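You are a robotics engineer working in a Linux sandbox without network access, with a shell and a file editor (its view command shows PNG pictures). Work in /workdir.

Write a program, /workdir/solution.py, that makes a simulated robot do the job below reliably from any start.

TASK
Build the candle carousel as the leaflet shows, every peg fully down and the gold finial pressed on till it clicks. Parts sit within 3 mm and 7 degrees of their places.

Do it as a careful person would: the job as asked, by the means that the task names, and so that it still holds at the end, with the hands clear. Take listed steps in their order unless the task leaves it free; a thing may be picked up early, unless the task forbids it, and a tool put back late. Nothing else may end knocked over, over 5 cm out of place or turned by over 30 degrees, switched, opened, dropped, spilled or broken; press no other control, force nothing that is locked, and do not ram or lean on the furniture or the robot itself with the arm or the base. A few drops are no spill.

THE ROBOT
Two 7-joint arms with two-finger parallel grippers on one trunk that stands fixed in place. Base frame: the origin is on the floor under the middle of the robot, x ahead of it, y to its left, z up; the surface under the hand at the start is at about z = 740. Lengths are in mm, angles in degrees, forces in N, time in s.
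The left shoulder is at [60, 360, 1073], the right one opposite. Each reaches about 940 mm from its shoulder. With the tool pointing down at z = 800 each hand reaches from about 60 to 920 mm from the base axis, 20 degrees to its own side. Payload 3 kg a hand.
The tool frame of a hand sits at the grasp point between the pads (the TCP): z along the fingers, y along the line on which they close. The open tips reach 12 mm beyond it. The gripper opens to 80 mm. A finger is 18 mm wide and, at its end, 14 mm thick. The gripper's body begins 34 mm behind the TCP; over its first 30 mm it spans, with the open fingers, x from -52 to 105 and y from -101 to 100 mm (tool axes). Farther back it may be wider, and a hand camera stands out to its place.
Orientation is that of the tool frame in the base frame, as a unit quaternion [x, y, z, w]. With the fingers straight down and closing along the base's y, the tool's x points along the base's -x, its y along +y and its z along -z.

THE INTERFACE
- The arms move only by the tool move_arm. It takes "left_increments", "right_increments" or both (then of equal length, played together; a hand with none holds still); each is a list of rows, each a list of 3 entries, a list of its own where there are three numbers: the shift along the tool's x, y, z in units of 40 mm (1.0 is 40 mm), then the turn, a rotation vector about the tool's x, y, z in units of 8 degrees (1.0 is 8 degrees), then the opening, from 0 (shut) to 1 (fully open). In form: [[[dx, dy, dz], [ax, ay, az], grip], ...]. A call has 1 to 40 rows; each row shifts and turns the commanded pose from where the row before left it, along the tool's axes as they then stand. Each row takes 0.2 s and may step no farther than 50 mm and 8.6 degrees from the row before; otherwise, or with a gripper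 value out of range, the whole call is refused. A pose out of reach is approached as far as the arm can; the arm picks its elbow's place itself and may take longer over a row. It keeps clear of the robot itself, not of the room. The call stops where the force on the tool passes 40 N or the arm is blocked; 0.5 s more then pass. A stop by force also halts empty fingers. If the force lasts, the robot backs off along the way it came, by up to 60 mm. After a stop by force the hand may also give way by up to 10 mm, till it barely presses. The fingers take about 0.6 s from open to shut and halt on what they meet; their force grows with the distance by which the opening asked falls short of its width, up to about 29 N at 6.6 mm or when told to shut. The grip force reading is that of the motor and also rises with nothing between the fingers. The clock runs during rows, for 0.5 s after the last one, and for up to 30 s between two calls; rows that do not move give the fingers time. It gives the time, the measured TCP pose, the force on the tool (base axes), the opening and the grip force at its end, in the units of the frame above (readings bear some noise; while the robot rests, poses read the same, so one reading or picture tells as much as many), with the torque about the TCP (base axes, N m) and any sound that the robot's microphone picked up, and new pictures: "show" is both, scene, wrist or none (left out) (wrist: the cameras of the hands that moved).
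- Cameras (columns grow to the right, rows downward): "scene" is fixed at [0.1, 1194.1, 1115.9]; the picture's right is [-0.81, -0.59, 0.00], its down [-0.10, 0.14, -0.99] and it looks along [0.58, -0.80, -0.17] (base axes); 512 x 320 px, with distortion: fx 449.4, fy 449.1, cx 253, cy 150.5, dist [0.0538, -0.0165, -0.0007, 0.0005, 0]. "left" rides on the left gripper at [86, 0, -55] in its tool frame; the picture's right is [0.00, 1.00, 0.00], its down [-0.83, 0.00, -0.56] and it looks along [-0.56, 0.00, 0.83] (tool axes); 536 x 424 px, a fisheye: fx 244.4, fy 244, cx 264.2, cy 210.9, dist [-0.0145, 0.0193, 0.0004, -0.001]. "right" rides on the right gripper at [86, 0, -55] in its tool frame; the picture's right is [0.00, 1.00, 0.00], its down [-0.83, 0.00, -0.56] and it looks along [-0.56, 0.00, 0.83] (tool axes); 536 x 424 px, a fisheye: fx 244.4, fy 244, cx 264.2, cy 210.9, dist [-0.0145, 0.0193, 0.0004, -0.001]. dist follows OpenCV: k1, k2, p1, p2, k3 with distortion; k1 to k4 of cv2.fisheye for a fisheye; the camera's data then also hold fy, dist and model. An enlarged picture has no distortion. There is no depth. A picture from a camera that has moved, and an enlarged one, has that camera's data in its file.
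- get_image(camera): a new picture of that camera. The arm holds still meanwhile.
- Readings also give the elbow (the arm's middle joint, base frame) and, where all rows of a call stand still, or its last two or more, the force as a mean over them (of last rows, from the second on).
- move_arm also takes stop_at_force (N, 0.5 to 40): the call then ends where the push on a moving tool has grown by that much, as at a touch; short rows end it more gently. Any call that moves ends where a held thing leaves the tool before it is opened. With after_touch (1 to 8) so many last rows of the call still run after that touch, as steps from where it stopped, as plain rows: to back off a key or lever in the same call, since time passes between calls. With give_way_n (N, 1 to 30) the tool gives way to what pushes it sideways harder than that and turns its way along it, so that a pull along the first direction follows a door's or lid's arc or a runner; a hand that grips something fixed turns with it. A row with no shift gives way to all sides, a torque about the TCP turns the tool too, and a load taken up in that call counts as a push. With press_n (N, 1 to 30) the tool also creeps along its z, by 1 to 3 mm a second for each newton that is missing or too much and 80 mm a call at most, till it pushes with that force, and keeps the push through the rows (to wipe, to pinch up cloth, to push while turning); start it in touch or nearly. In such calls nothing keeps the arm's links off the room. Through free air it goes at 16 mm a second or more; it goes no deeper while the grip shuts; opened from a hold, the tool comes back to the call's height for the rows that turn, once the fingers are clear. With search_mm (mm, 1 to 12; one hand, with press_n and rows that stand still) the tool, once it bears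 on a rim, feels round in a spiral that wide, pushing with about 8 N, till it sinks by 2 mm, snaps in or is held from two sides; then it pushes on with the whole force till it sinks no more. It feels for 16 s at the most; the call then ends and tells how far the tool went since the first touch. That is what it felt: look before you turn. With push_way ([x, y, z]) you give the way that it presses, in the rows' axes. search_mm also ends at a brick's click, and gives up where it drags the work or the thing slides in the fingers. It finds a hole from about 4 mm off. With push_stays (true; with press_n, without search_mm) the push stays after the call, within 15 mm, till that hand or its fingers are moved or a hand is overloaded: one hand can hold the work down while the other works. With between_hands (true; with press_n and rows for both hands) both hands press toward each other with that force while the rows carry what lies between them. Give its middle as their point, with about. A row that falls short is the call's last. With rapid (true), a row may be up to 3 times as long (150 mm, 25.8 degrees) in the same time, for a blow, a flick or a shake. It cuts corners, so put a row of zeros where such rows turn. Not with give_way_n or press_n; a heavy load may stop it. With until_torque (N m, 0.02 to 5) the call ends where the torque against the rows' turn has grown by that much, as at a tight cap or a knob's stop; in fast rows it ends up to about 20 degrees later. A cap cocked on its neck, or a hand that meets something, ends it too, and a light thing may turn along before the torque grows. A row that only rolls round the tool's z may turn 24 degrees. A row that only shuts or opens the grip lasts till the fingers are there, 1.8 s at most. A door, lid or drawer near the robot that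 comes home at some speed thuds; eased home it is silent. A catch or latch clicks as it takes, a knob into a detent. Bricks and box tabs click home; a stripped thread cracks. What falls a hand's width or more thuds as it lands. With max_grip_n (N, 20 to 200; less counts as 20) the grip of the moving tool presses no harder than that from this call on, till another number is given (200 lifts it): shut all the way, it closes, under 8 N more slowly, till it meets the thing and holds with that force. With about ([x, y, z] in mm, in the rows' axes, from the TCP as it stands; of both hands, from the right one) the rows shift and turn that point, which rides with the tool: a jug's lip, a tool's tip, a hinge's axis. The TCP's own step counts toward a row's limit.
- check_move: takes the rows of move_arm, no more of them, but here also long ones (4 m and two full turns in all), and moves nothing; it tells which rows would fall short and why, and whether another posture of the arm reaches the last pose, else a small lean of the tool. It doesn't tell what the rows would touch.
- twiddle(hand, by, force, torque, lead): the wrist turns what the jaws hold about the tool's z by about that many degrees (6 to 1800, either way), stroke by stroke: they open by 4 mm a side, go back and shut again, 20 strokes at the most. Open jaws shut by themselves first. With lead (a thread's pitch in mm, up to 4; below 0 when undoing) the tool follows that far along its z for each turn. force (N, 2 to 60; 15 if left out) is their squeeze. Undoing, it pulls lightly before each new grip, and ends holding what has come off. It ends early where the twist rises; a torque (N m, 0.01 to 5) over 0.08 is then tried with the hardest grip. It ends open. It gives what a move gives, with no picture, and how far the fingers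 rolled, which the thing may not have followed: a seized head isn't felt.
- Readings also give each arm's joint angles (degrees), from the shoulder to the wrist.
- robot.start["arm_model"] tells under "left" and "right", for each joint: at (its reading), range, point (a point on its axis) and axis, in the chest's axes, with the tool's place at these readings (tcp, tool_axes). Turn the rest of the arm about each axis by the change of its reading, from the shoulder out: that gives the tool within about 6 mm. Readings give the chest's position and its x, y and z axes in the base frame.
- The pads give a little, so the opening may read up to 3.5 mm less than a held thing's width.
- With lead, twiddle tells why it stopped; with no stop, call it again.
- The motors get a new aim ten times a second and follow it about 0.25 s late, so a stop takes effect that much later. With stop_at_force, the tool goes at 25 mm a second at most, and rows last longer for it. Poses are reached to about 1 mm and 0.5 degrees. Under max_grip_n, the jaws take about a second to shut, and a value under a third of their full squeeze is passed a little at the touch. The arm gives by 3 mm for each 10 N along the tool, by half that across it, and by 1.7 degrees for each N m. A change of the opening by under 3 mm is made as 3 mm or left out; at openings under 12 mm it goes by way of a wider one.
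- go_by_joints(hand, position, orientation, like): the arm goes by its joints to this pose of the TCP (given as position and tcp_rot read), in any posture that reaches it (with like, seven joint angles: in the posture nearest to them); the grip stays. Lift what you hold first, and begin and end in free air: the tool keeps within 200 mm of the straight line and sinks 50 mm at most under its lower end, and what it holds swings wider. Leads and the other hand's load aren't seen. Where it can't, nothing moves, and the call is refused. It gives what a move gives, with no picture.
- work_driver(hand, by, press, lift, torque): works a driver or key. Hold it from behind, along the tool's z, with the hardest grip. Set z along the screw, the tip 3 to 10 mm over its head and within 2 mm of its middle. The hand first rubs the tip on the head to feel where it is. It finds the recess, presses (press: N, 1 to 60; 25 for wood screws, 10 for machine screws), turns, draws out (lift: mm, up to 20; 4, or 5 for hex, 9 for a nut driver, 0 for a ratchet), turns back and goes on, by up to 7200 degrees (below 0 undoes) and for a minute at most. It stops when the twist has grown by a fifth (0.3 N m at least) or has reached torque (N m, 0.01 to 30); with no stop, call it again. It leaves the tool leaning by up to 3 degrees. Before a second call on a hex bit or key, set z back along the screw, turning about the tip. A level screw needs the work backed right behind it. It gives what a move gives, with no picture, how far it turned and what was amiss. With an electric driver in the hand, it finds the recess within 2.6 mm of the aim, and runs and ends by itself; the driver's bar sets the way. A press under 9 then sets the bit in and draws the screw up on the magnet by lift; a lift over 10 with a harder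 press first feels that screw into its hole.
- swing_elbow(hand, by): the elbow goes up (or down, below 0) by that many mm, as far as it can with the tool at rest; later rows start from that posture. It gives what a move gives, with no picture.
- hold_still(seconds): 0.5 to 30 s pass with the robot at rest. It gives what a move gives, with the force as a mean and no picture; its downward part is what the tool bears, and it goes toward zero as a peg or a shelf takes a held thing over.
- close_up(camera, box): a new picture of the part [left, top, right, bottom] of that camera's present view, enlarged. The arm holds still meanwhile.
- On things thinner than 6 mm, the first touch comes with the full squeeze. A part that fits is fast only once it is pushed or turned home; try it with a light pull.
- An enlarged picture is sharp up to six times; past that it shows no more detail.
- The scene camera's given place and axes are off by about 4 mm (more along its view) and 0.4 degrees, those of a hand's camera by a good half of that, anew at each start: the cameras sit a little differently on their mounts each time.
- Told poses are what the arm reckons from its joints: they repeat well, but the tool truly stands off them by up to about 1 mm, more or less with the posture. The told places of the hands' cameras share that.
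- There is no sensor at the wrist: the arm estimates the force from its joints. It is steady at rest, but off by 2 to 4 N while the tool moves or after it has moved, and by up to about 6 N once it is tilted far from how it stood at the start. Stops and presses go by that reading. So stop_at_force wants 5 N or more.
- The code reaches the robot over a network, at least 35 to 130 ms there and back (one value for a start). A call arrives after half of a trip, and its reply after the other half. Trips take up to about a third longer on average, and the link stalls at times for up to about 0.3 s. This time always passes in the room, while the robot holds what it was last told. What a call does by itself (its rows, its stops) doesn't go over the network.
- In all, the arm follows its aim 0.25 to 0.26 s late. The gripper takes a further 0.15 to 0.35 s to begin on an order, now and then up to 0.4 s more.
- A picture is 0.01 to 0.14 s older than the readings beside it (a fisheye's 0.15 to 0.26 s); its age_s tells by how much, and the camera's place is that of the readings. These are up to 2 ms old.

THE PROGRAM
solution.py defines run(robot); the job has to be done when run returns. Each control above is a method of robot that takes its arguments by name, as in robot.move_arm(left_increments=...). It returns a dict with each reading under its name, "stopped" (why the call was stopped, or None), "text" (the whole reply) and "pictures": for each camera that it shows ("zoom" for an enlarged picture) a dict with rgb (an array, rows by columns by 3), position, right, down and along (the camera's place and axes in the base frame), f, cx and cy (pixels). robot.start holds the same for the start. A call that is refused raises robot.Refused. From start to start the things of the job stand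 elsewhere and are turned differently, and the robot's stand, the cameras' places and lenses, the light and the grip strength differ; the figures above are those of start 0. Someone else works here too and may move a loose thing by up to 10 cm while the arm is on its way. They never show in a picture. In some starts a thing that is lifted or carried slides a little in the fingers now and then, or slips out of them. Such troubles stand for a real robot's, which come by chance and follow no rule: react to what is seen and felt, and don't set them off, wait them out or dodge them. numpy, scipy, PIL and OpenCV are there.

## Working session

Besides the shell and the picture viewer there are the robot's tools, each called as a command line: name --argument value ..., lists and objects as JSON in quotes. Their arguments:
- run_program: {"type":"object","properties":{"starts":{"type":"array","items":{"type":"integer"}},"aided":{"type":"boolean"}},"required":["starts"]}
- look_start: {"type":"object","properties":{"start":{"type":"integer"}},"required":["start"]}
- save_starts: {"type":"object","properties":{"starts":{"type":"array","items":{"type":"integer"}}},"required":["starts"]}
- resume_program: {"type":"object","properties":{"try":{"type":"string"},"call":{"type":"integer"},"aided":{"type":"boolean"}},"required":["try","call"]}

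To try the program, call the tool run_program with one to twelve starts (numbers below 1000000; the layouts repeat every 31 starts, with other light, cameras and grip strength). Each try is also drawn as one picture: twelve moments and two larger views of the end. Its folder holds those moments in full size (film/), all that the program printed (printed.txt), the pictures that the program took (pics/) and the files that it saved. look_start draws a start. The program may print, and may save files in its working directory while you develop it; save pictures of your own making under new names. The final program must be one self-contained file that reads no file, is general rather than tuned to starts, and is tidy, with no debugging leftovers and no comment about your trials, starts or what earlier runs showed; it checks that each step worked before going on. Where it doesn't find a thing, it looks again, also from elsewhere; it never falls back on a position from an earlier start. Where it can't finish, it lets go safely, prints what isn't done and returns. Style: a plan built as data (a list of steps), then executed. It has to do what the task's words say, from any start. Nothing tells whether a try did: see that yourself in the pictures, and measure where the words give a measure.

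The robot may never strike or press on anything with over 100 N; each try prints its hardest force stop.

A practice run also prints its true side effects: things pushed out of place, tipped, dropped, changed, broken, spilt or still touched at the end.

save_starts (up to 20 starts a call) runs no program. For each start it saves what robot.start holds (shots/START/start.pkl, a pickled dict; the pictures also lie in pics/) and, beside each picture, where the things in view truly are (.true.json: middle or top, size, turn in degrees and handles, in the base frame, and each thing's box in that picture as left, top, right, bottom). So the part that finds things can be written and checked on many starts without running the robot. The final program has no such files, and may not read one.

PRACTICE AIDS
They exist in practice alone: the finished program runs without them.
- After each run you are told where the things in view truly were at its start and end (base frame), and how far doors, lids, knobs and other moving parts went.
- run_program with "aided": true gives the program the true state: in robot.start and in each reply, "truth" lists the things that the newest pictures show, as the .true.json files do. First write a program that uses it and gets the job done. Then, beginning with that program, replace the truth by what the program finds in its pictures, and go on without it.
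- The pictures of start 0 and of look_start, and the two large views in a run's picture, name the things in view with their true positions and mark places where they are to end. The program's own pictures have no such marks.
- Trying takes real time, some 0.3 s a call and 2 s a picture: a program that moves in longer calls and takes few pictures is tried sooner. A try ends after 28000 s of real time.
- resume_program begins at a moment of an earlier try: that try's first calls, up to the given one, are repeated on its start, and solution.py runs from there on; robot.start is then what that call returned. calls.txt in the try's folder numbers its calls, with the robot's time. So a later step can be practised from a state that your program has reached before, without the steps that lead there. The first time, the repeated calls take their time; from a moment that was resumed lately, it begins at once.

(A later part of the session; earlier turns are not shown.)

```bash
cd /workdir; tail -n +130 dev/lay.txt; python3 -c "
import pickle,cv2,numpy as np
d=pickle.load(open('shots/0/start.pkl','rb'))
im=d['pictures']['scene']['rgb'][90:270,90:380]
cv2.imwrite('view/a.png',cv2.resize(im[...,::-1],None,fx=4,fy=4,interpolation=cv2.INTER_CUBIC))
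"
```

```text
   canopy [142, 127, 8] (618,392,760 y-89 t0)
   hub [55, 55, 33] (620,-209,764 y131 t0)
   pillar [17, 17, 104] (479,532,801 y-89 t0) (534,533,801 y-89 t0) (589,533,801 y-89 t0)
   plinth [190, 190, 33] (606,160,756 y7 t0)
   snowman [23, 23, 60] (562,587,770 y66 t0) (527,321,778 y-167 t0) (725,436,778 y151 t0)
   turntable [89, 89, 140] (706,546,818 y87 t0)
   vane [110, 33, 28] (449,-50,763 y-95 t3) (499,-54,763 y-95 t3) (548,-58,763 y-95 t3) (598,-62,763 y-95 t3) (648,-66,763 y-95 t3) (698,-70,763 y-95 t3)
== start 17 [662.4, 134.4, 1031.6] [440.9, -298.8, 1091.4] [ 197.9 -878.9 1122.8]
   canopy [142, 127, 8] (692,220,760 y-90 t0)
   hub [55, 55, 33] (608,-439,764 y168 t0)
   pillar [17, 17, 104] (556,363,801 y-90 t0) (611,362,801 y-90 t0) (666,362,801 y-90 t0)
   plinth [190, 190, 33] (669,-27,756 y135 t0)
   snowman [23, 23, 60] (797,250,778 y-63 t0) (538,438,770 y-159 t0) (608,105,751 y-109 t94)
   turntable [89, 89, 140] (796,394,818 y40 t0)
   vane [110, 33, 28] (570,-249,763 y-90 t3) (620,-249,763 y-90 t3) (794,-439,752 y-15 t17) (720,-249,763 y-90 t3) (770,-249,763 y-90 t3) (820,-249,763 y-90 t3)
== start 18 [520.5, 160.4, 1091.6] [571.7, -300.1, 1022.5] [ 303.2 -926.7 1086. ]
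   canopy [142, 127, 8] (767,232,760 y-88 t0)
   hub [55, 55, 33] (869,-330,764 y113 t0)
   pillar [17, 17, 104] (626,370,801 y-88 t0) (681,372,801 y-88 t0) (736,373,801 y-88 t0)
   plinth [190, 190, 33] (689,0,756 y7 t0)
   snowman [23, 23, 60] (559,302,751 y-73 t94) (668,237,778 y-28 t0) (608,177,778 y34 t0)
   turntable [89, 89, 140] (873,443,807 y94 t18)
   vane [110, 33, 28] (588,-228,750 y130 t31) (667,-235,763 y-87 t3) (717,-232,763 y-87 t3) (766,-230,763 y-87 t3) (816,-227,763 y-87 t3) (861,-442,750 y-178 t80)
== start 19 [482.2, 269.3, 993.4] [618.6, -236.5, 1037.3] [  26.7 -992.6 1219.2]
   canopy [142, 127, 8] (767,298,760 y-90 t0)
   hub [55, 55, 33] (840,-266,764 y90 t0)
   pillar [17, 17, 104] (630,440,801 y-89 t0) (685,440,801 y-90 t0) (740,440,801 y-90 t0)
   plinth [190, 190, 33] (781,73,756 y99 t0)
   snowman [23, 23, 60] (597,256,778 y-47 t0) (647,411,764 y0 t69) (587,347,770 y-29 t0)
   turntable [89, 89, 140] (835,450,818 y47 t0)
   vane [110, 33, 28] (603,-140,763 y-95 t3) (653,-145,763 y-95 t3) (703,-149,763 y-95 t3) (752,-154,763 y-95 t3) (802,-159,763 y-95 t3) (852,-163,763 y-95 t3)
== start 20 [504.0, 323.9, 1036.1] [678.3, -171.5, 1020.1] [  61.9  968.6 1273.8]
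   canopy [142, 127, 8] (667,396,760 y-90 t0)
   hub [55, 55, 33] (782,-303,762 y125 t14)
   pillar [17, 17, 104] (529,537,801 y-90 t0) (584,537,801 y-90 t0) (639,537,801 y-90 t0)
   plinth [190, 190, 33] (649,136,756 y41 t0)
   snowman [23, 23, 60] (515,641,751 y-4 t94) (636,588,770 y-92 t0) (607,499,778 y-130 t0)
   turntable [89, 89, 140] (729,513,819 y-90 t0)
   vane [110, 33, 28] (492,-116,750 y-49 t25) (557,-104,763 y-89 t3) (607,-103,763 y-89 t3) (657,-103,763 y-89 t3) (707,-102,763 y-89 t3) (757,-102,763 y-89 t3)
== start 21 [627.0, 183.0, 1054.6] [352.9, -660.7, 1028.3] [ 173.3  785.1 1376.4]
   canopy [142, 127, 8] (819,229,760 y-92 t0)
   hub [55, 55, 33] (906,-361,764 y165 t0)
   pillar [17, 17, 104] (687,376,801 y-92 t0) (742,374,801 y-92 t0) (796,372,801 y-92 t0)
   plinth [190, 190, 33] (782,-10,756 y-51 t0)
   snowman [23, 23, 60] (826,381,759 y-178 t94) (651,225,778 y59 t0) (847,368,778 y35 t0)
   turntable [89, 89, 140] (940,413,810 y-157 t0)
   vane [110, 33, 28] (636,-291,753 y-126 t75) (720,-249,762 y-90 t4) (681,-441,750 y-147 t31) (771,-452,750 y-86 t31) (870,-249,763 y-90 t4) (920,-249,763 y-90 t3)
== start 22 [594.5, 368.5, 1061.2] [551.0, -120.3, 1007.0] [  57.4  840.8 1261.8]
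   canopy [142, 127, 8] (771,372,760 y-89 t0)
   hub [55, 55, 33] (838,-323,764 y-41 t0)
   pillar [17, 17, 104] (631,511,801 y-89 t0) (686,512,801 y-89 t0) (741,513,801 y-89 t0)
   plinth [190, 190, 33] (729,84,756 y-71 t0)
   snowman [23, 23, 60] (876,396,778 y-68 t0) (600,366,778 y-40 t0) (614,470,778 y32 t0)
   turntable [89, 89, 140] (886,540,818 y105 t0)
   vane [110, 33, 28] (602,-168,750 y-30 t25) (645,-333,752 y-13 t17) (716,-140,763 y-91 t3) (766,-141,763 y-91 t3) (816,-142,763 y-91 t3) (866,-144,763 y-91 t3)
== start 23 [615.9, 216.0, 1068.0] [337.2, -676.4, 1002.2] [ 219.3  852.9 1128.2]
   canopy [142, 127, 8] (753,226,760 y-91 t0)
   hub [55, 55, 33] (884,-393,763 y12 t15)
   pillar [17, 17, 104] (619,371,801 y-91 t0) (674,370,801 y-91 t0) (729,368,801 y-91 t0)
   plinth [190, 190, 33] (729,-34,756 y20 t0)
   snowman [23, 23, 60] (585,273,778 y-179 t0) (680,407,778 y128 t0) (585,234,778 y96 t0)
   turntable [89, 89, 140] (804,375,818 y103 t0)
   vane [110, 33, 28] (555,-255,751 y65 t125) (656,-247,763 y-92 t3) (683,-445,750 y-38 t31) (756,-250,763 y-92 t3) (806,-251,763 y-92 t3) (856,-253,763 y-92 t3)
== start 24 [439.8, 290.5, 1020.7] [567.5, -112.5, 1080.7] [ 152.2 -681.8 1105.2]
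   canopy [142, 127, 8] (758,391,760 y-90 t0)
   hub [55, 55, 33] (661,-288,764 y120 t0)
   pillar [17, 17, 104] (620,532,801 y-90 t0) (675,532,801 y-90 t0) (730,533,801 y-90 t0)
   plinth [190, 190, 33] (744,139,756 y139 t0)
   snowman [23, 23, 60] (587,482,778 y-39 t0) (660,399,778 y175 t0) (665,588,770 y3 t0)
   turntable [89, 89, 140] (862,553,818 y-6 t0)
   vane [110, 33, 28] (792,-296,750 y-55 t31) (665,-106,763 y-90 t3) (715,-106,763 y-90 t3) (765,-107,763 y-90 t3) (815,-107,763 y-90 t3) (865,-107,763 y-90 t3)
== start 25 [532.0, 329.8, 1050.2] [526.1, -94.5, 1031.5] [   65.2 -1017.9  1236.9]
   canopy [142, 127, 8] (700,344,760 y-89 t0)
   hub [55, 55, 33] (788,-293,764 y-48 t0)
   pillar [17, 17, 104] (561,484,801 y-89 t0) (616,485,801 y-89 t0) (671,486,801 y-89 t0)
   plinth [190, 190, 33] (652,85,756 y-136 t0)
   snowman [23, 23, 60] (549,385,778 y-28 t0) (601,358,778 y-155 t0) (640,439,778 y0 t0)
   turntable [89, 89, 140] (854,429,810 y126 t0)
   vane [110, 33, 28] (542,-179,763 y-92 t3) (592,-181,763 y-92 t3) (642,-182,763 y-92 t3) (692,-183,763 y-92 t3) (742,-185,763 y-92 t3) (792,-186,763 y-92 t3)
== start 26 [589.0, 281.5, 1039.8] [654.7, -237.7, 993.3] [ 239.8  961.  1236.3]
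   canopy [142, 127, 8] (718,268,760 y-94 t0)
   hub [55, 55, 33] (852,-388,763 y63 t15)
   pillar [17, 17, 104] (590,419,801 y-94 t0) (645,415,801 y-94 t0) (700,412,801 y-94 t0)
   plinth [190, 190, 33] (633,26,756 y-48 t0)
   snowman [23, 23, 60] (835,254,778 y44 t0) (618,213,778 y-78 t0) (557,296,778 y177 t0)
   turntable [89, 89, 140] (840,473,810 y-67 t0)
   vane [110, 33, 28] (570,-199,763 y-90 t3) (704,-371,758 y-17 t80) (670,-199,763 y-90 t3) (720,-199,763 y-90 t3) (770,-199,763 y-90 t3) (820,-199,763 y-90 t3)
== start 27 [473.9, 220.1, 1087.7] [587.6, -268.8, 1056.1] [  194.  -1155.5  1358.1]
   canopy [142, 127, 8] (673,291,760 y-88 t0)
   hub [55, 55, 33] (726,-375,764 y-81 t0)
   pillar [17, 17, 104] (531,428,801 y-88 t0) (586,430,801 y-88 t0) (641,432,801 y-88 t0)
   plinth [190, 190, 33] (690,51,756 y171 t0)
   snowman [23, 23, 60] (488,488,770 y-104 t0) (593,347,765 y-92 t59) (508,246,778 y149 t0)
   turntable [89, 89, 140] (738,469,818 y-95 t0)
   vane [110, 33, 28] (532,-132,750 y-85 t31) (588,-393,750 y23 t28) (606,-235,758 y-77 t80) (661,-200,763 y-90 t3) (711,-200,763 y-90 t3) (761,-200,763 y-90 t3)
== start 28 [567.2, 227.0, 1073.5] [560.6, -246.6, 983.9] [  80.  -690.5 1065.9]
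   canopy [142, 127, 8] (817,290,760 y-93 t0)
   hub [55, 55, 33] (938,-357,764 y1 t0)
   pillar [17, 17, 104] (686,438,801 y-93 t0) (741,436,801 y-93 t0) (796,433,801 y-93 t0)
   plinth [190, 190, 33] (749,18,756 y164 t0)
   snowman [23, 23, 60] (646,229,778 y-80 t0) (720,276,778 y-116 t0) (657,378,778 y-106 t0)
   turntable [89, 89, 140] (942,450,818 y77 t0)
   vane [110, 33, 28] (670,-199,763 y-90 t3) (720,-199,763 y-90 t3) (770,-199,763 y-90 t3) (820,-199,763 y-90 t3) (870,-199,763 y-90 t3) (920,-199,763 y-90 t3)
== start 29 [308.3, 698.7, 1018.9] [527.5, -98.5, 1016.7] [  -9.1 -620.  1226.7]
   canopy [142, 127, 8] (766,406,760 y-93 t0)
   hub [55, 55, 33] (867,-303,762 y75 t12)
   pillar [17, 17, 104] (637,555,801 y-93 t0) (692,552,801 y-93 t0) (747,549,801 y-93 t0)
   plinth [190, 190, 33] (725,158,756 y163 t0)
   snowman [23, 23, 60] (566,496,751 y-89 t94) (602,430,778 y-173 t0) (564,383,751 y78 t94)
   turntable [89, 89, 140] (832,577,818 y7 t0)
   vane [110, 33, 28] (620,-99,763 y-90 t3) (670,-99,763 y-90 t3) (720,-99,763 y-90 t3) (770,-99,763 y-90 t3) (820,-99,763 y-90 t3) (870,-99,763 y-90 t3)
== start 30 [515.6, 227.7, 996.0] [547.9, -320.5, 1051.3] [  65.6 -770.7 1136.2]
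   canopy [142, 127, 8] (714,232,760 y-88 t0)
   hub [55, 55, 33] (797,-392,764 y-80 t0)
   pillar [17, 17, 104] (572,369,801 y-88 t0) (627,371,801 y-88 t0) (682,373,801 y-88 t0)
   plinth [190, 190, 33] (657,-4,756 y-33 t0)
   snowman [23, 23, 60] (553,314,778 y-9 t0) (589,438,770 y-39 t0) (554,199,778 y70 t0)
   turntable [89, 89, 140] (773,351,819 y-88 t0)
   vane [110, 33, 28] (571,-240,763 y-102 t3) (620,-250,763 y-102 t3) (669,-260,763 y-102 t3) (718,-270,763 y-102 t3) (767,-280,763 y-102 t3) (816,-290,763 y-102 t3)
```

View /workdir/view/a.png

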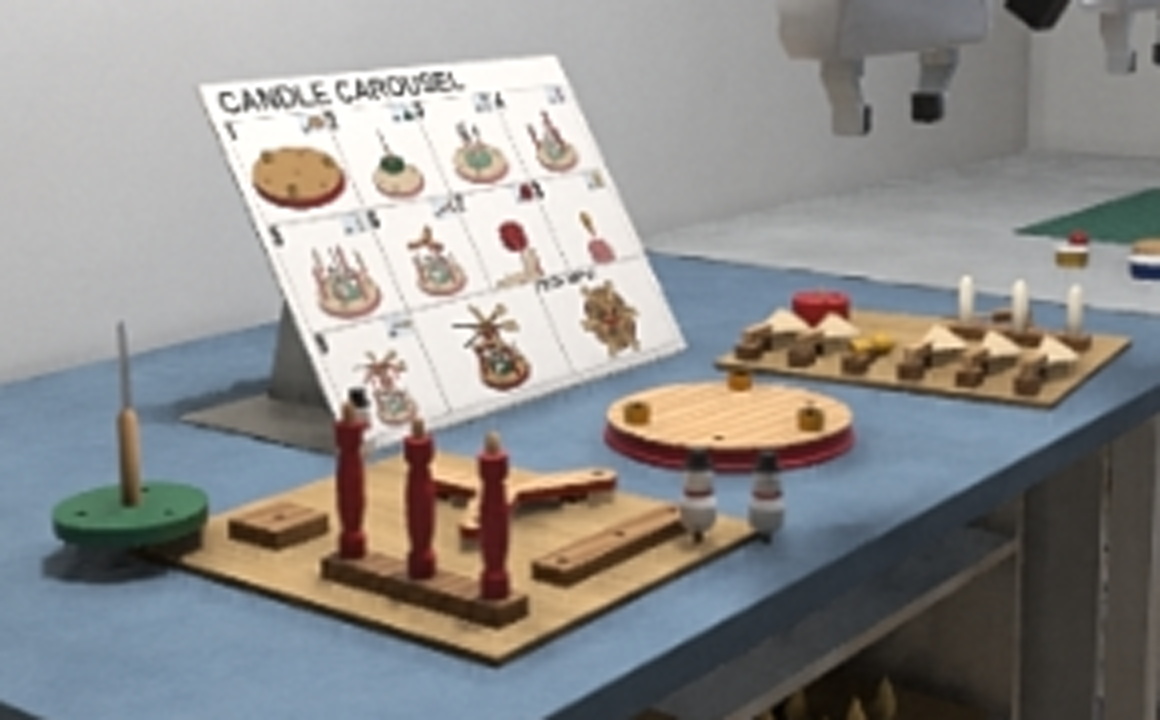

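```bash
cd /workdir; cat > dev/base.py <<'E'
import numpy as np, cv2, time, pickle, json
from scipy.spatial.transform import Rotation as Rot

DOWN = np.diag([-1.0, 1.0, -1.0])

def rz(a): return Rot.from_euler('z', a, degrees=True).as_matrix()
def ry(a): return Rot.from_euler('y', a, degrees=True).as_matrix()
def rx(a): return Rot.from_euler('x', a, degrees=True).as_matrix()

class Bot:
    def __init__(s, robot):
        s.r = robot; s.last = robot.start
        s.grip = {h: robot.start[h + '_width'] / 80 for h in ('left', 'right')}
    def pose(s, h):
        return np.array(s.last[h + '_position'], float), Rot.from_quat(s.last[h + '_tcp_rot']).as_matrix()
    def rows(s, p0, R0, p1, R1, g, step=45, turn=8):
        rv = Rot.from_matrix(R0.T @ R1).as_rotvec(degrees=True)
        n = int(max(1, np.ceil(np.linalg.norm(p1 - p0) / step), np.ceil(np.linalg.norm(rv) / turn)))
        out = []; R = R0
        for i in range(n):
            out.append([list(R.T @ (p1 - p0) / n / 40), list(rv / n / 8), float(g)])
            R = R @ Rot.from_rotvec(rv / n, degrees=True).as_matrix()
        return out
    def go(s, h, p, R=None, g=None, step=45, **kw):
        p0, R0 = s.pose(h)
        if R is None: R = R0
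        if g is not None: s.grip[h] = g
        rows = s.rows(p0, R0, np.array(p, float), R, min(1, s.grip[h]), step)
        while rows:
            s.last = s.r.move_arm(**{h + '_increments': rows[:40]}, **kw); rows = rows[40:]
        return s.last
E
cat > dev/e1.py <<'E'
def run(robot):
    b = Bot(robot)
    print(json.dumps(robot.start.get('truth'))[:6000])
    r = robot.close_up(camera='scene', box=[135, 98, 270, 205]); print(r['text']); print({k:(v if k!='rgb' else v.shape) for k,v in r['pictures']['zoom'].items()})
    r = robot.close_up(camera='scene', box=[260, 150, 380, 200])
    r = robot.close_up(camera='scene', box=[95, 160, 205, 240])
    r = b.go('left', [760, 130, 960], ry(-25) @ DOWN, show='wrist'); print(r['text'])
    for box in ([150,130,380,330],):
        r = robot.close_up(camera='left', box=box); print({k:(v if k!='rgb' else v.shape) for k,v in r['pictures']['zoom'].items()})
    r = b.go('left', [800, 130, 960], ry(-10) @ DOWN, show='wrist'); print(r['text'])
    r = b.go('left', [740, 100, 900], DOWN, show='wrist'); print(r['text'])
    r = b.go('left', [700, 400, 950], DOWN, show='wrist'); print(r['text'])
    r = b.go('right', [700, -250, 900], DOWN, show='wrist'); print(r['text']); print(r.get('truth'))
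E
cat dev/base.py dev/e1.py > solution.py
```

```text
(no output)
```

run_program --starts '[0]' --aided true

```text
start 0: the program ran to its end; ended at 8 s after 9 calls; force stops 0; side effects: none; picture: runs/004_start0/film.png
truly, at the start (base frame, mm): carousel plinth middle [740.0, 99.0, 756.0], turned -93.0 degrees; carousel turntable middle [892.0, 527.0, 818.0], turned 158.0 degrees; carousel snowman middle [610.0, 325.0, 778.0], turned 141.0 degrees; carousel snowman middle [587.0, 283.0, 770.0], turned 3.0 degrees; carousel snowman middle [886.0, 341.0, 778.0], turned -94.0 degrees; carousel pillar middle [630.0, 490.0, 801.0], turned -90.0 degrees; carousel pillar middle [685.0, 490.0, 801.0], turned -90.0 degrees; carousel pillar middle [740.0, 490.0, 801.0], turned -90.0 degrees; carousel canopy middle [767.0, 348.0, 760.0], turned -90.0 degrees; vane hub middle [878.0, -264.0, 764.0], turned 133.0 degrees; carousel vane middle [609.0, -180.0, 763.0], turned -82.0 degrees; carousel vane middle [658.0, -173.0, 763.0], turned -82.0 degrees; carousel vane middle [708.0, -166.0, 763.0], turned -82.0 degrees; carousel vane middle [742.0, -350.0, 751.0], turned -23.0 degrees; carousel vane middle [807.0, -152.0, 763.0], turned -82.0 degrees; carousel vane middle [857.0, -145.0, 763.0], turned -82.0 degrees
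truly, at the end (base frame, mm): carousel plinth middle [740.0, 99.0, 756.0], turned -93.0 degrees; carousel turntable middle [892.0, 527.0, 818.0], turned 158.0 degrees; carousel snowman middle [610.0, 325.0, 778.0], turned 141.0 degrees; carousel snowman middle [587.0, 283.0, 770.0], turned 3.0 degrees; carousel snowman middle [886.0, 341.0, 778.0], turned -94.0 degrees; carousel pillar middle [630.0, 490.0, 801.0], turned -90.0 degrees; carousel pillar middle [685.0, 490.0, 801.0], turned -90.0 degrees; carousel pillar middle [740.0, 490.0, 801.0], turned -90.0 degrees; carousel canopy middle [767.0, 348.0, 760.0], turned -90.0 degrees; vane hub middle [878.0, -264.0, 764.0], turned 133.0 degrees; carousel vane middle [609.0, -180.0, 763.0], turned -82.0 degrees; carousel vane middle [658.0, -173.0, 763.0], turned -82.0 degrees; carousel vane middle [708.0, -166.0, 763.0], turned -82.0 degrees; carousel vane middle [742.0, -350.0, 751.0], turned -23.0 degrees; carousel vane middle [807.0, -152.0, 763.0], turned -82.0 degrees; carousel vane middle [857.0, -145.0, 763.0], turned -82.0 degrees
 joints allow a turn about the tool's z of: [140.0, -250.0]
chest position: [-0.1, 0.3, 1073.0]
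chest axes: [[1.0, 0.0, 0.0001], [0.0, 1.0, -0.0001], [-0.0001, 0.0001, 1.0]]
[{'name': 'carousel plinth', 'centre': [740.0, 99.0, 756.0], 'size': [190.0, 190.0, 33.0], 'yaw': -93.0, 'tilt': 0, 'foot_top_z': [740.0, 773.0]}, {'name': 'carousel turntable', 'centre': [892.0, 527.0, 818.0], 'size': [89.0, 89.0, 140.0], 'yaw': 158.0, 'tilt': 0, 'foot_top_z': [748.0, 888.0]}, {'name': 'carousel snowman', 'centre': [610.0, 325.0, 778.0], 'size': [23.0, 23.0, 60.0], 'yaw': 141.0, 'tilt': 0, 'foot_top_z': [748.0, 808.0]}, {'name': 'carousel snowman', 'centre': [587.0, 283.0, 770.0], 'size': [23.0, 23.0, 60.0], 'yaw': 3.0, 'tilt': 0, 'foot_top_z': [740.0, 800.0]}, {'name': 'carousel snowman', 'centre': [886.0, 341.0, 778.0], 'size': [23.0, 23.0, 60.0], 'yaw': -94.0, 'tilt': 0, 'foot_top_z': [748.0, 808.0]}, {'name': 'carousel pillar', 'centre': [630.0, 490.0, 801.0], 'size': [17.0, 17.0, 104.0], 'yaw': -90.0, 'tilt': 0, 'foot_top_z': [749.0, 853.0]}, {'name': 'carousel pillar', 'centre': [685.0, 490.0, 801.0], 'size': [17.0, 17.0, 104.0], 'yaw': -90.0, 'tilt': 0, 'foot_top_z': [749.0, 853.0]}, {'name': 'carousel pillar', 'centre': [740.0, 490.0, 801.0], 'size': [17.0, 17.0, 104.0], 'yaw': -90.0, 'tilt': 0, 'foot_top_z': [749.0, 853.0]}, {'name': 'carousel canopy', 'centre': [767.0, 348.0, 760.0], 'size': [142.0, 127.0, 8.0], 'yaw': -90.0, 'tilt': 0, 'foot_top_z': [756.0, 764.0]}, {'name': 'vane hub', 'centre': [878.0, -264.0, 764.0], 'size': [55.0, 55.0, 33.0], 'yaw': 133.0, 'tilt': 0, 'foot_top_z': [748.0, 781.0]}, {'name': 'carousel vane', 'centre': [609.0, -180.0, 763.0], 'size': [110.0, 33.0, 28.0], 'yaw': -82.0, 'tilt': 3, 'foot_top_z': [745.0, 780.0]}, {'name': 'carousel vane', 'centre': [658.0, -173.0, 763.0], 'size': [110.0, 33.0, 28.0], 'yaw': -82.0, 'tilt': 3, 'foot_top_z':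 [745.0, 780.0]}, {'name': 'carousel vane', 'centre': [708.0, -166.0, 763.0], 'size': [110.0, 33.0, 28.0], 'yaw': -82.0, 'tilt': 3, 'foot_top_z': [745.0, 780.0]}, {'name': 'carousel vane', 'centre': [742.0, -350.0, 751.0], 'size': [110.0, 33.0, 28.0], 'yaw': -23.0, 'tilt': 23, 'foot_top_z': [721.0, 782.0]}, {'name': 'carousel vane', 'centre': [807.0, -152.0, 763.0], 'size': [110.0, 33.0, 28.0], 'yaw': -82.0, 'tilt': 3, 'foot_top_z': [745.0, 780.0]}, {'name': 'carousel vane', 'centre': [857.0, -145.0, 763.0], 'size': [110.0, 33.0, 28.0], 'yaw': -82.0, 'tilt': 3, 'foot_top_z': [745.0, 780.0]}]
```

```bash
cd /workdir; ls -R runs/004_start0; cat runs/004_start0/calls.txt; cut -c1-700 runs/004_start0/printed.txt | head -80
```

```text
runs/004_start0:
calls.txt
film
film.png
pics
printed.txt
solution.py

runs/004_start0/film:
00_0s.png
01_0s.png
02_0s.png
03_6s.png
04_6s.png
05_6s.png
06_6s.png
07_6s.png
08_6s.png
09_8s.png
10_8s.png
11_8s.png

runs/004_start0/pics:
000_left.json
000_left.png
000_right.json
000_right.png
000_scene.json
000_scene.png
001_zoom.json
001_zoom.png
002_zoom.json
002_zoom.png
003_zoom.json
003_zoom.png
004_left.json
004_left.png
005_zoom.json
005_zoom.png
006_left.json
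006_left.png
007_left.json
007_left.png
008_left.json
008_left.png
010_right.json
010_right.png
1 0.1 s close_up
2 0.2 s close_up
3 0.3 s close_up
4 2.1 s move_arm
5 2.2 s close_up
6 3.2 s move_arm
7 4.4 s move_arm
8 6.4 s move_arm
9 8.3 s move_arm
[{"name": "carousel plinth", "centre": [740.0, 99.0, 756.0], "size": [190.0, 190.0, 33.0], "yaw": -93.0, "tilt": 0, "foot_top_z": [740.0, 773.0]}, {"name": "carousel turntable", "centre": [892.0, 527.0, 818.0], "size": [89.0, 89.0, 140.0], "yaw": 158.0, "tilt": 0, "foot_top_z": [748.0, 888.0]}, {"name": "carousel snowman", "centre": [610.0, 325.0, 778.0], "size": [23.0, 23.0, 60.0], "yaw": 141.0, "tilt": 0, "foot_top_z": [748.0, 808.0]}, {"name": "carousel snowman", "centre": [587.0, 283.0, 770.0], "size": [23.0, 23.0, 60.0], "yaw": 3.0, "tilt": 0, "foot_top_z": [740.0, 800.0]}, {"name": "carousel snowman", "centre": [886.0, 341.0, 778.0], "size": [23.0, 23.0, 60.0], "yaw": -94.0, "tilt": 0,
2.99 times; it has an f, cx and cy of its own
{'position': array([1.0000e-01, 1.1941e+03, 1.1159e+03]), 'right': array([-0.8085, -0.5885,  0.    ]), 'down': array([-0.0986,  0.1354, -0.9859]), 'along': array([ 0.5802, -0.797 , -0.1675]), 'f': 1344.0, 'cx': 406.4, 'cy': 156.9, 'age_s': 0.081, 'rgb': (320, 512, 3)}
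t: 2.1
left_position: [759.0, 129.1, 960.5]
left_tcp_rot: [-0.001, 0.976, 0.0, 0.216]
left_ft_force: [-0.4, -1.2, 1.1]
left_torque: [0.03, 0.06, -0.05]
left_width: 80.0
left_grip_force: 0.1
left_joint angles: [16.4, 30.2, 2.4, 100.5, -19.9, 26.9, 34.3]
left_elbow: [279.9, 291.9, 1305.0]
right_position: [525.7, -152.9, 1023.7]
right_tcp_rot: [-0.001, 1.0, 0.0, 0.0]
right_ft_force: [-1.1, 0.6, 0.5]
right_torque: [-0.05, -0.17, -0.13]
right_width: 80.0
right_grip_force: 0.1
right_joint angles: [19.3, -3.3, 4.6, 129.9, 0.3, 53.4, 23.7]
right_elbow: [118.0, -333.1, 1393.0]
left joints allow a turn about the tool's z of: [260.0, -130.0]
chest position: [-0.2, 0.2, 1073.0]
chest axes: [[1.0, -0.0001, 0.0002], [0.0001, 1.0, 0.0], [-0.0002, 0.0, 1.0]]
{'position': array([658.7, 128.7, 973.7]), 'right': array([-1.5e-03,  1.0e+00,  7.0e-04]), 'down': array([5.121e-01, 1.000e-04, 8.589e-01]), 'along': array([ 0.8589,  0.0016, -0.5121]), 'f': 477.7, 'cx': 265.7, 'cy': 218.4, 'age_s': 0.237, 'rgb': (536, 536, 3)}
t: 3.2
left_position: [800.9, 130.6, 960.0]
left_tcp_rot: [0.001, 0.996, 0.001, 0.086]
left_ft_force: [-0.2, -0.8, 2.0]
left_torque: [-0.01, 0.15, -0.16]
left_width: 80.0
left_grip_force: 0.1
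left_joint angles: [12.2, 43.1, 7.9, 73.8, -10.4, 54.4, 22.8]
left_elbow: [327.1, 291.0, 1248.0]
right_position: [525.7, -153.0, 1023.6]
right_tcp_rot: [-0.001, 1.0, 0.0, 0.0]
right_ft_force: [-1.3, 0.2, -0.1]
right_torque: [0.06, -0.37, -0.12]
right_width: 80.0
right_grip_force: 0.1
right_joint angles: [19.3, -3.3, 4.6, 129.9, 0.3, 53.4, 23.7]
right_elbow: [118.0, -333.1, 1393.0]
left joints allow a turn about the tool's z of: [250.0, -110.0]
chest position: [-0.3, 0.2, 1073.0]
chest axes: [[1.0, 0.0, 0.0003], [0.0, 1.0, 0.0], [-0.0003, 0.0, 1.0]]
t: 4.4
left_position: [740.1, 100.1, 899.7]
left_tcp_rot: [0.0, 1.0, -0.001, 0.002]
left_ft_force: [0.1, -2.4, 1.0]
left_torque: [0.34, 0.0, -0.02]
left_width: 80.0
left_grip_force: 0.1
left_joint angles: [13.6, 42.9, 9.7, 81.2, -7.9, 56.4, 25.1]
left_elbow: [324.0, 282.0, 1249.0]
right_position: [525.8, -153.2, 1023.4]
right_tcp_rot: [-0.001, 1.0, 0.0, 0.0]
right_ft_force: [0.0, 1.0, -1.4]
right_torque: [-0.11, -0.1, -0.13]
right_width: 80.0
right_grip_force: 0.2
right_joint angles: [19.3, -3.3, 4.6, 129.9, 0.3, 53.4, 23.6]
right_elbow: [118.0, -333.1, 1393.0]
left joints allow a turn about the tool's z of: [250.0, -110.0]
chest position: [-0.1, 0.2, 1073.0]
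chest axes: [[1.0, 0.0, 0.0001], [0.0, 1.0, 0.0], [-0.0001, 0.0, 1.0]]
t: 6.4
left_position: [700.3, 398.8, 950.1]
left_tcp_rot: [0.003, 1.0, 0.0, 0.001]
left_ft_force: [-1.8, -2.3, 1.8]
left_torque: [0.19, -0.17, 0.08]
left_width: 80.0
left_grip_force: 0.1
left_joint angles: [-8.5, 23.4, 5.5, 105.0, -2.7, 51.6, -2.0]
left_elbow: [260.3, 382.1, 1330.0]
right_position: [525.9, -153.5, 1023.3]
right_tcp_rot: [0.0, 1.0, 0.0, 0.0]
right_ft_force: [-0.5, -0.7, -0.1]
right_torque: [0.09, -0.13, -0.08]
right_width: 80.0
right_grip_force: 0.1
right_joint angles: [19.2, -3.3, 4.6, 129.9, 0.3, 53.4, 23.6]
```

View /workdir/runs/004_start0/film.png

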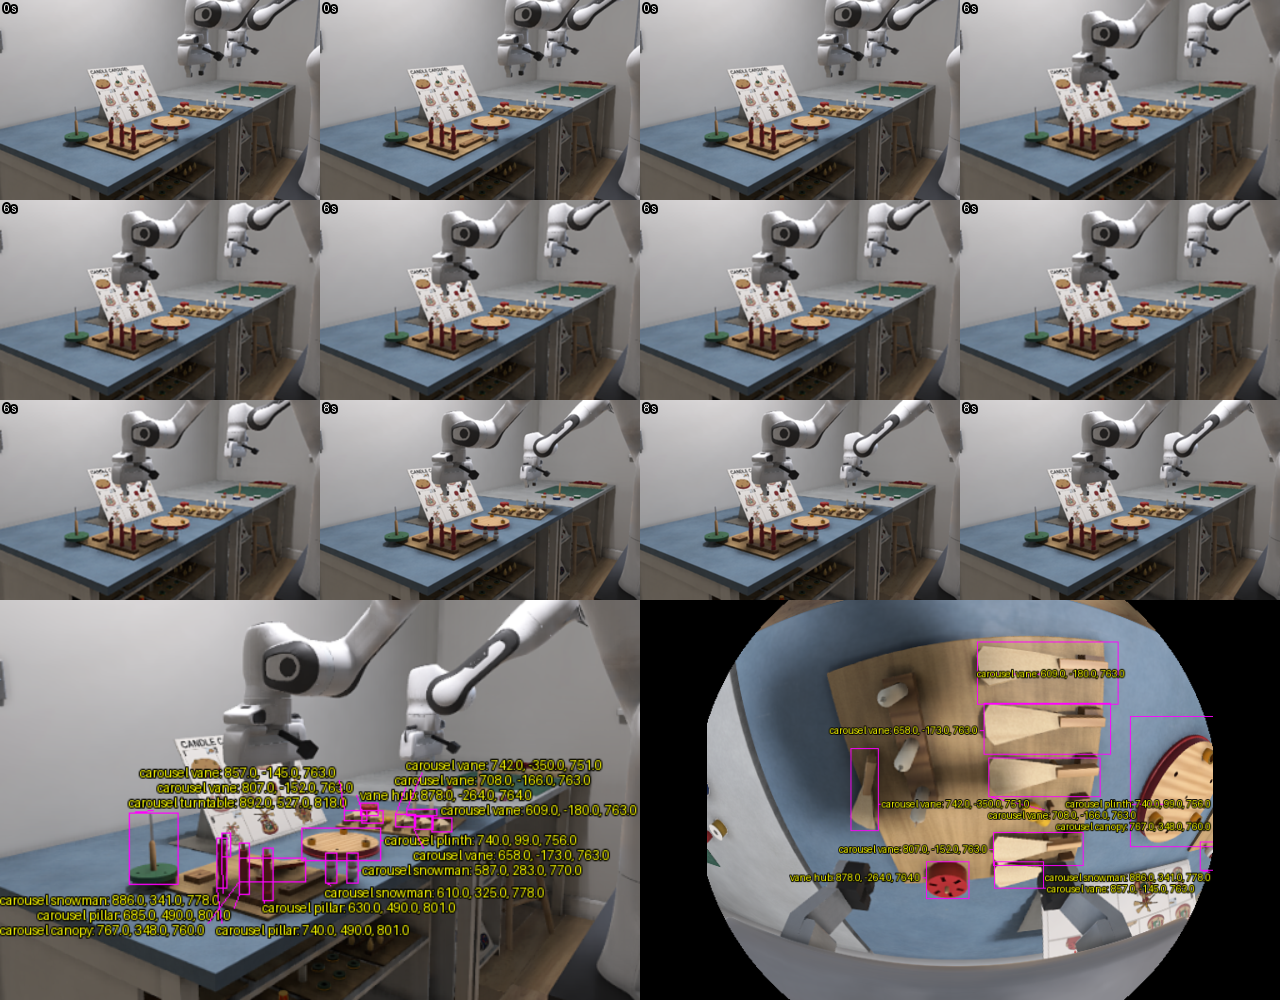

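```bash
cd /workdir; cat > dev/mont.py <<'E'
import sys,cv2,numpy as np
# usage: mont.py out cols scale [rot] files...
out=sys.argv[1]; cols=int(sys.argv[2]); sc=float(sys.argv[3]); fs=sys.argv[4:]
rot=False
if fs[0]=='rot': rot=True; fs=fs[1:]
ims=[]
for f in fs:
    im=cv2.imread(f)
    if rot: im=cv2.rotate(im,cv2.ROTATE_180)
    im=cv2.resize(im,None,fx=sc,fy=sc,interpolation=cv2.INTER_CUBIC if sc>1 else cv2.INTER_AREA)
    cv2.putText(im,f.split('/')[-1][:-4],(3,14),0,0.5,(0,255,255),1)
    ims.append(im)
H=max(i.shape[0] for i in ims);W=max(i.shape[1] for i in ims)
rows=(len(ims)+cols-1)//cols
M=np.zeros((rows*H,cols*W,3),np.uint8)
for k,i in enumerate(ims):
    M[k//cols*H:k//cols*H+i.shape[0],k%cols*W:k%cols*W+i.shape[1]]=i
cv2.imwrite(out,M)
E
P=runs/004_start0/pics; python3 dev/mont.py view/a.png 2 1.5 $P/001_zoom.png $P/002_zoom.png $P/003_zoom.png; python3 dev/mont.py view/b.png 3 1.2 rot $P/004_left.png $P/005_zoom.png $P/006_left.png $P/007_left.png $P/008_left.png $P/010_right.png
```

```text
(no output)
```

View /workdir/view/a.png

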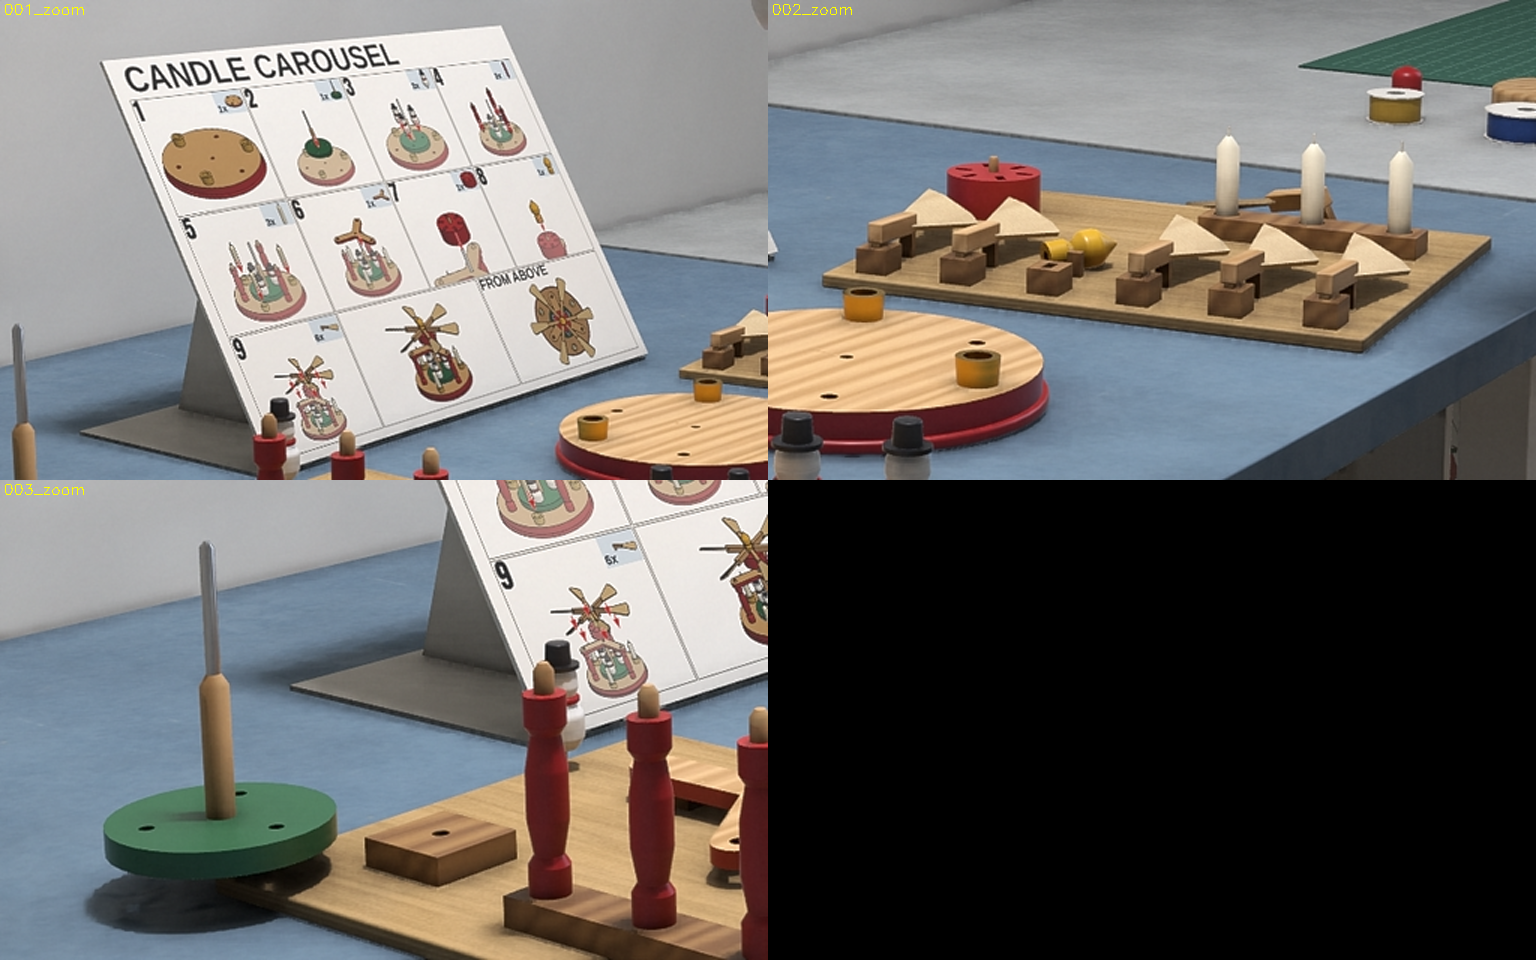

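View /workdir/view/b.png

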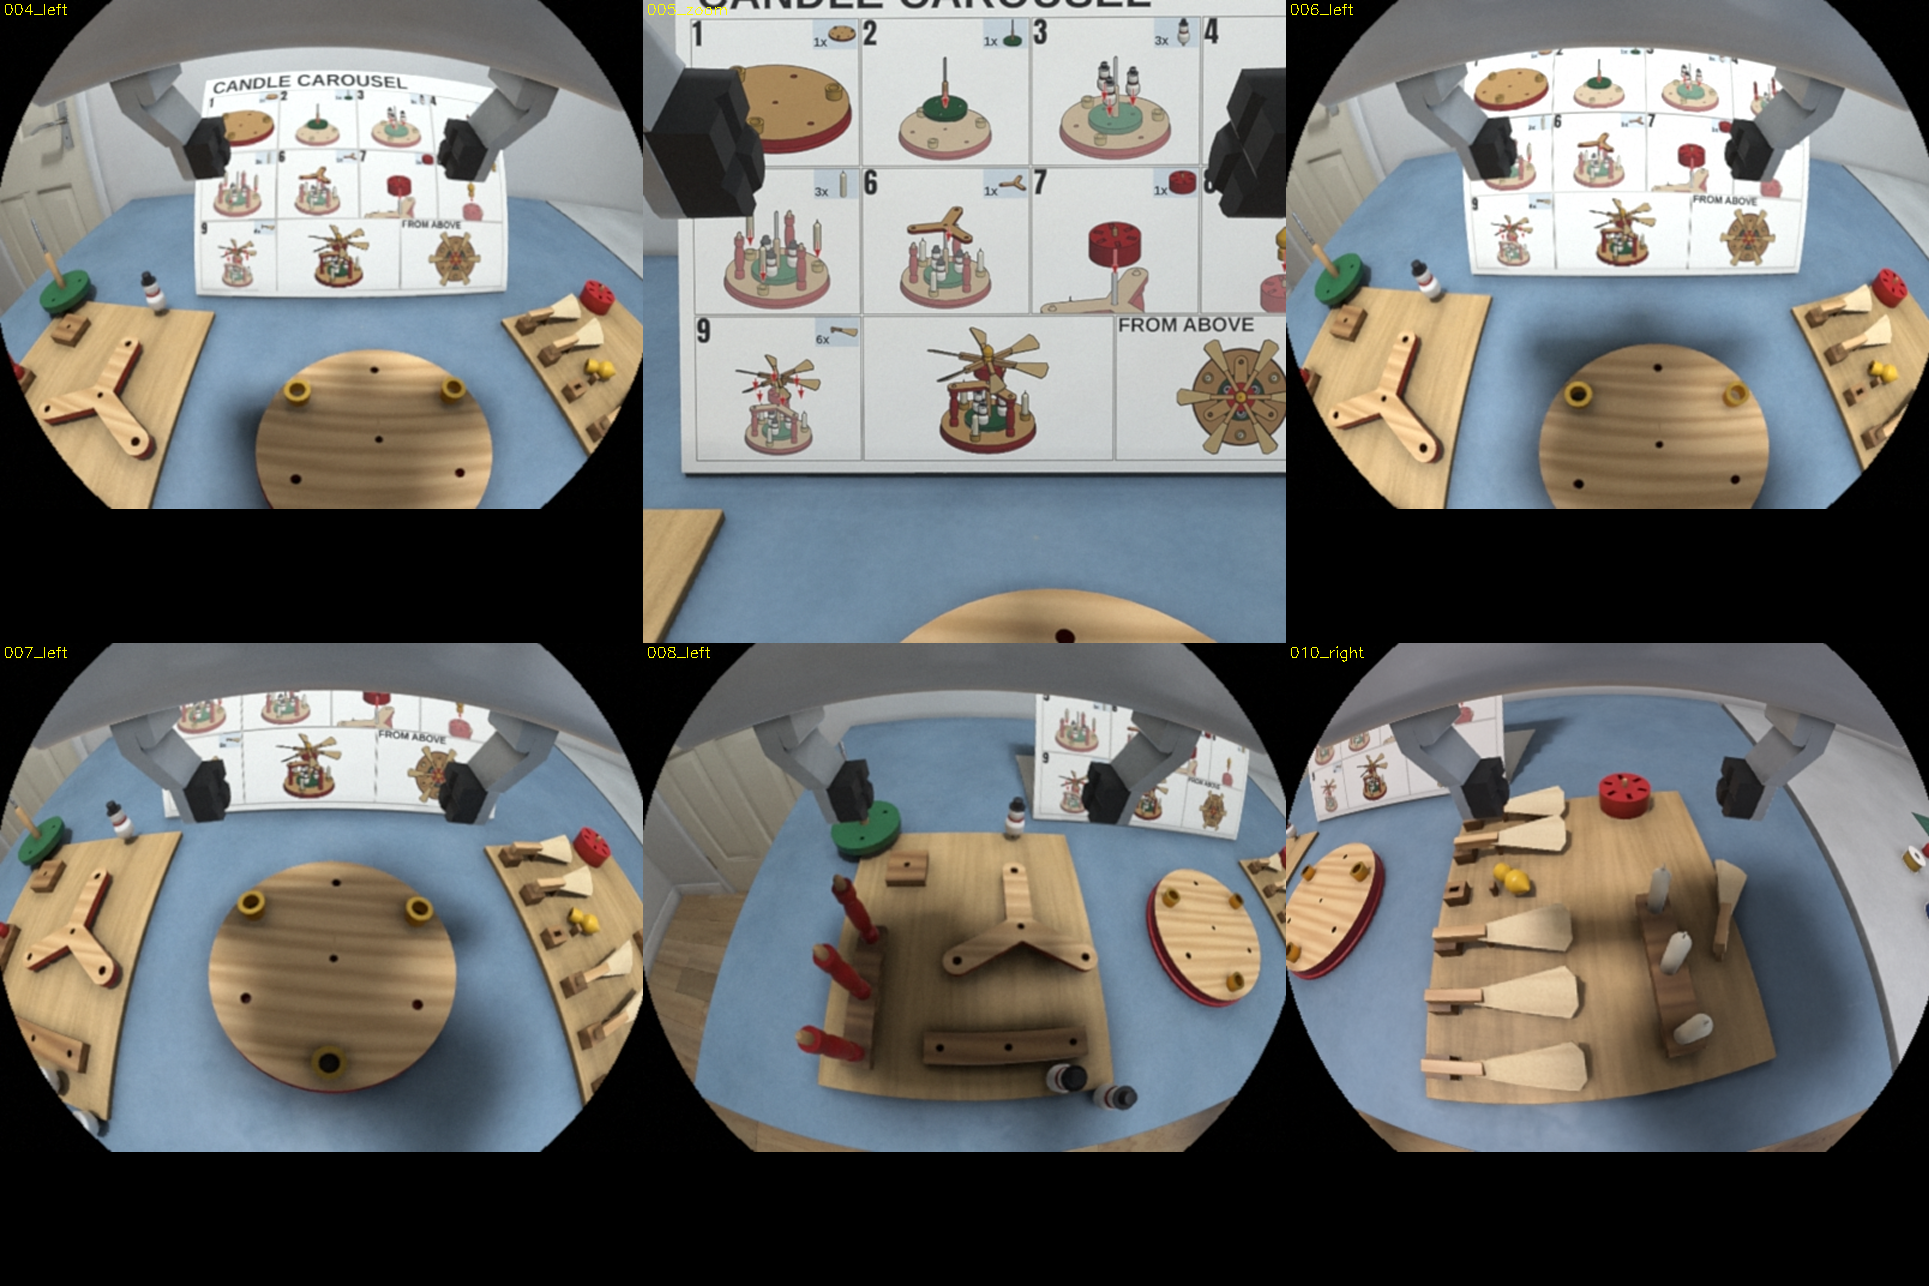

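```bash
cd /workdir; cat >> dev/base.py <<'E'

def project(pic, P):
    P = np.atleast_2d(np.asarray(P, float)) - pic['position']
    x, y, z = P @ pic['right'], P @ pic['down'], P @ pic['along']
    fy = pic.get('fy', pic['f'])
    if pic.get('model') == 'fisheye':
        r = np.hypot(x, y) + 1e-9; t = np.arctan2(r, z); k = pic['dist']
        td = t * (1 + k[0]*t**2 + k[1]*t**4 + k[2]*t**6 + k[3]*t**8)
        u, v = td * x / r, td * y / r
    else:
        u, v = x / z, y / z
        if pic.get('model') == 'radial':
            k1, k2, p1, p2, k3 = pic['dist']; r2 = u*u + v*v; s = 1 + k1*r2 + k2*r2*r2 + k3*r2**3
            u, v = u*s + 2*p1*u*v + p2*(r2 + 2*u*u), v*s + p1*(r2 + 2*v*v) + 2*p2*u*v
    return np.stack([pic['cx'] + pic['f']*u, pic['cy'] + fy*v], -1)

def zoom_at(robot, cam, pic, P, size):
    u, v = project(pic, P)[0]
    d = np.linalg.norm(np.array(P) - pic['position'])
    h = size / d * pic['f'] / 2
    H, W = pic['rgb'].shape[:2]
    box = [int(max(0, u - h)), int(max(0, v - h)), int(min(W, u + h)), int(min(H, v + h))]
    return robot.close_up(camera=cam, box=box)['pictures']['zoom']
E
cat > dev/e1.py <<'E'
def run(robot):
    b = Bot(robot)
    t0=time.time()
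    r = b.go('left', [790, 100, 960], ry(-35) @ DOWN, show='wrist')
    for box in ([200,190,290,280],[110,190,200,280],[290,190,380,280],[200,130,290,220],[120,130,210,220],[280,130,370,220]):
        r = robot.close_up(camera='left', box=box); print(r['text'][:300])
    def look(h,P,size,R,dist):
        # camera looks at P along its axis offset
        along = R @ np.array([-0.3,0,0.954]); cam = np.array(P) - along*dist
        r = b.go(h, cam - R @ np.array([86,0,-55]), R, show='wrist'); print(r[h+'_position'], cam - R @ np.array([86,0,-55]))
        zoom_at(robot,h,r['pictures'][h],P,size)
    b.go('left',[700,300,980],DOWN)
    look('left',[767,348,764],170,DOWN,220)
    look('left',[600,305,775],100,DOWN,170)
    look('left',[740,99,765],200,DOWN,220)
    b.go('left',[600,400,1000],DOWN)
    look('right',[878,-264,770],70,ry(-10)@DOWN,160)
    look('right',[760,-160,760],130,DOWN,160)
    look('right',[742,-350,750],130,DOWN,190)
    look('right',[610,-180,760],130,DOWN,160)
    look('right',[610,-180,760],130,ry(-35)@DOWN,200)
    b.go('right',[600,-200,950],DOWN)
    look('right',[610,-180,760],80,rz(-90)@ry(-20)@DOWN,200)
    print(time.time()-t0)
E
cat dev/base.py dev/e1.py > solution.py
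```

```text
(no output)
```

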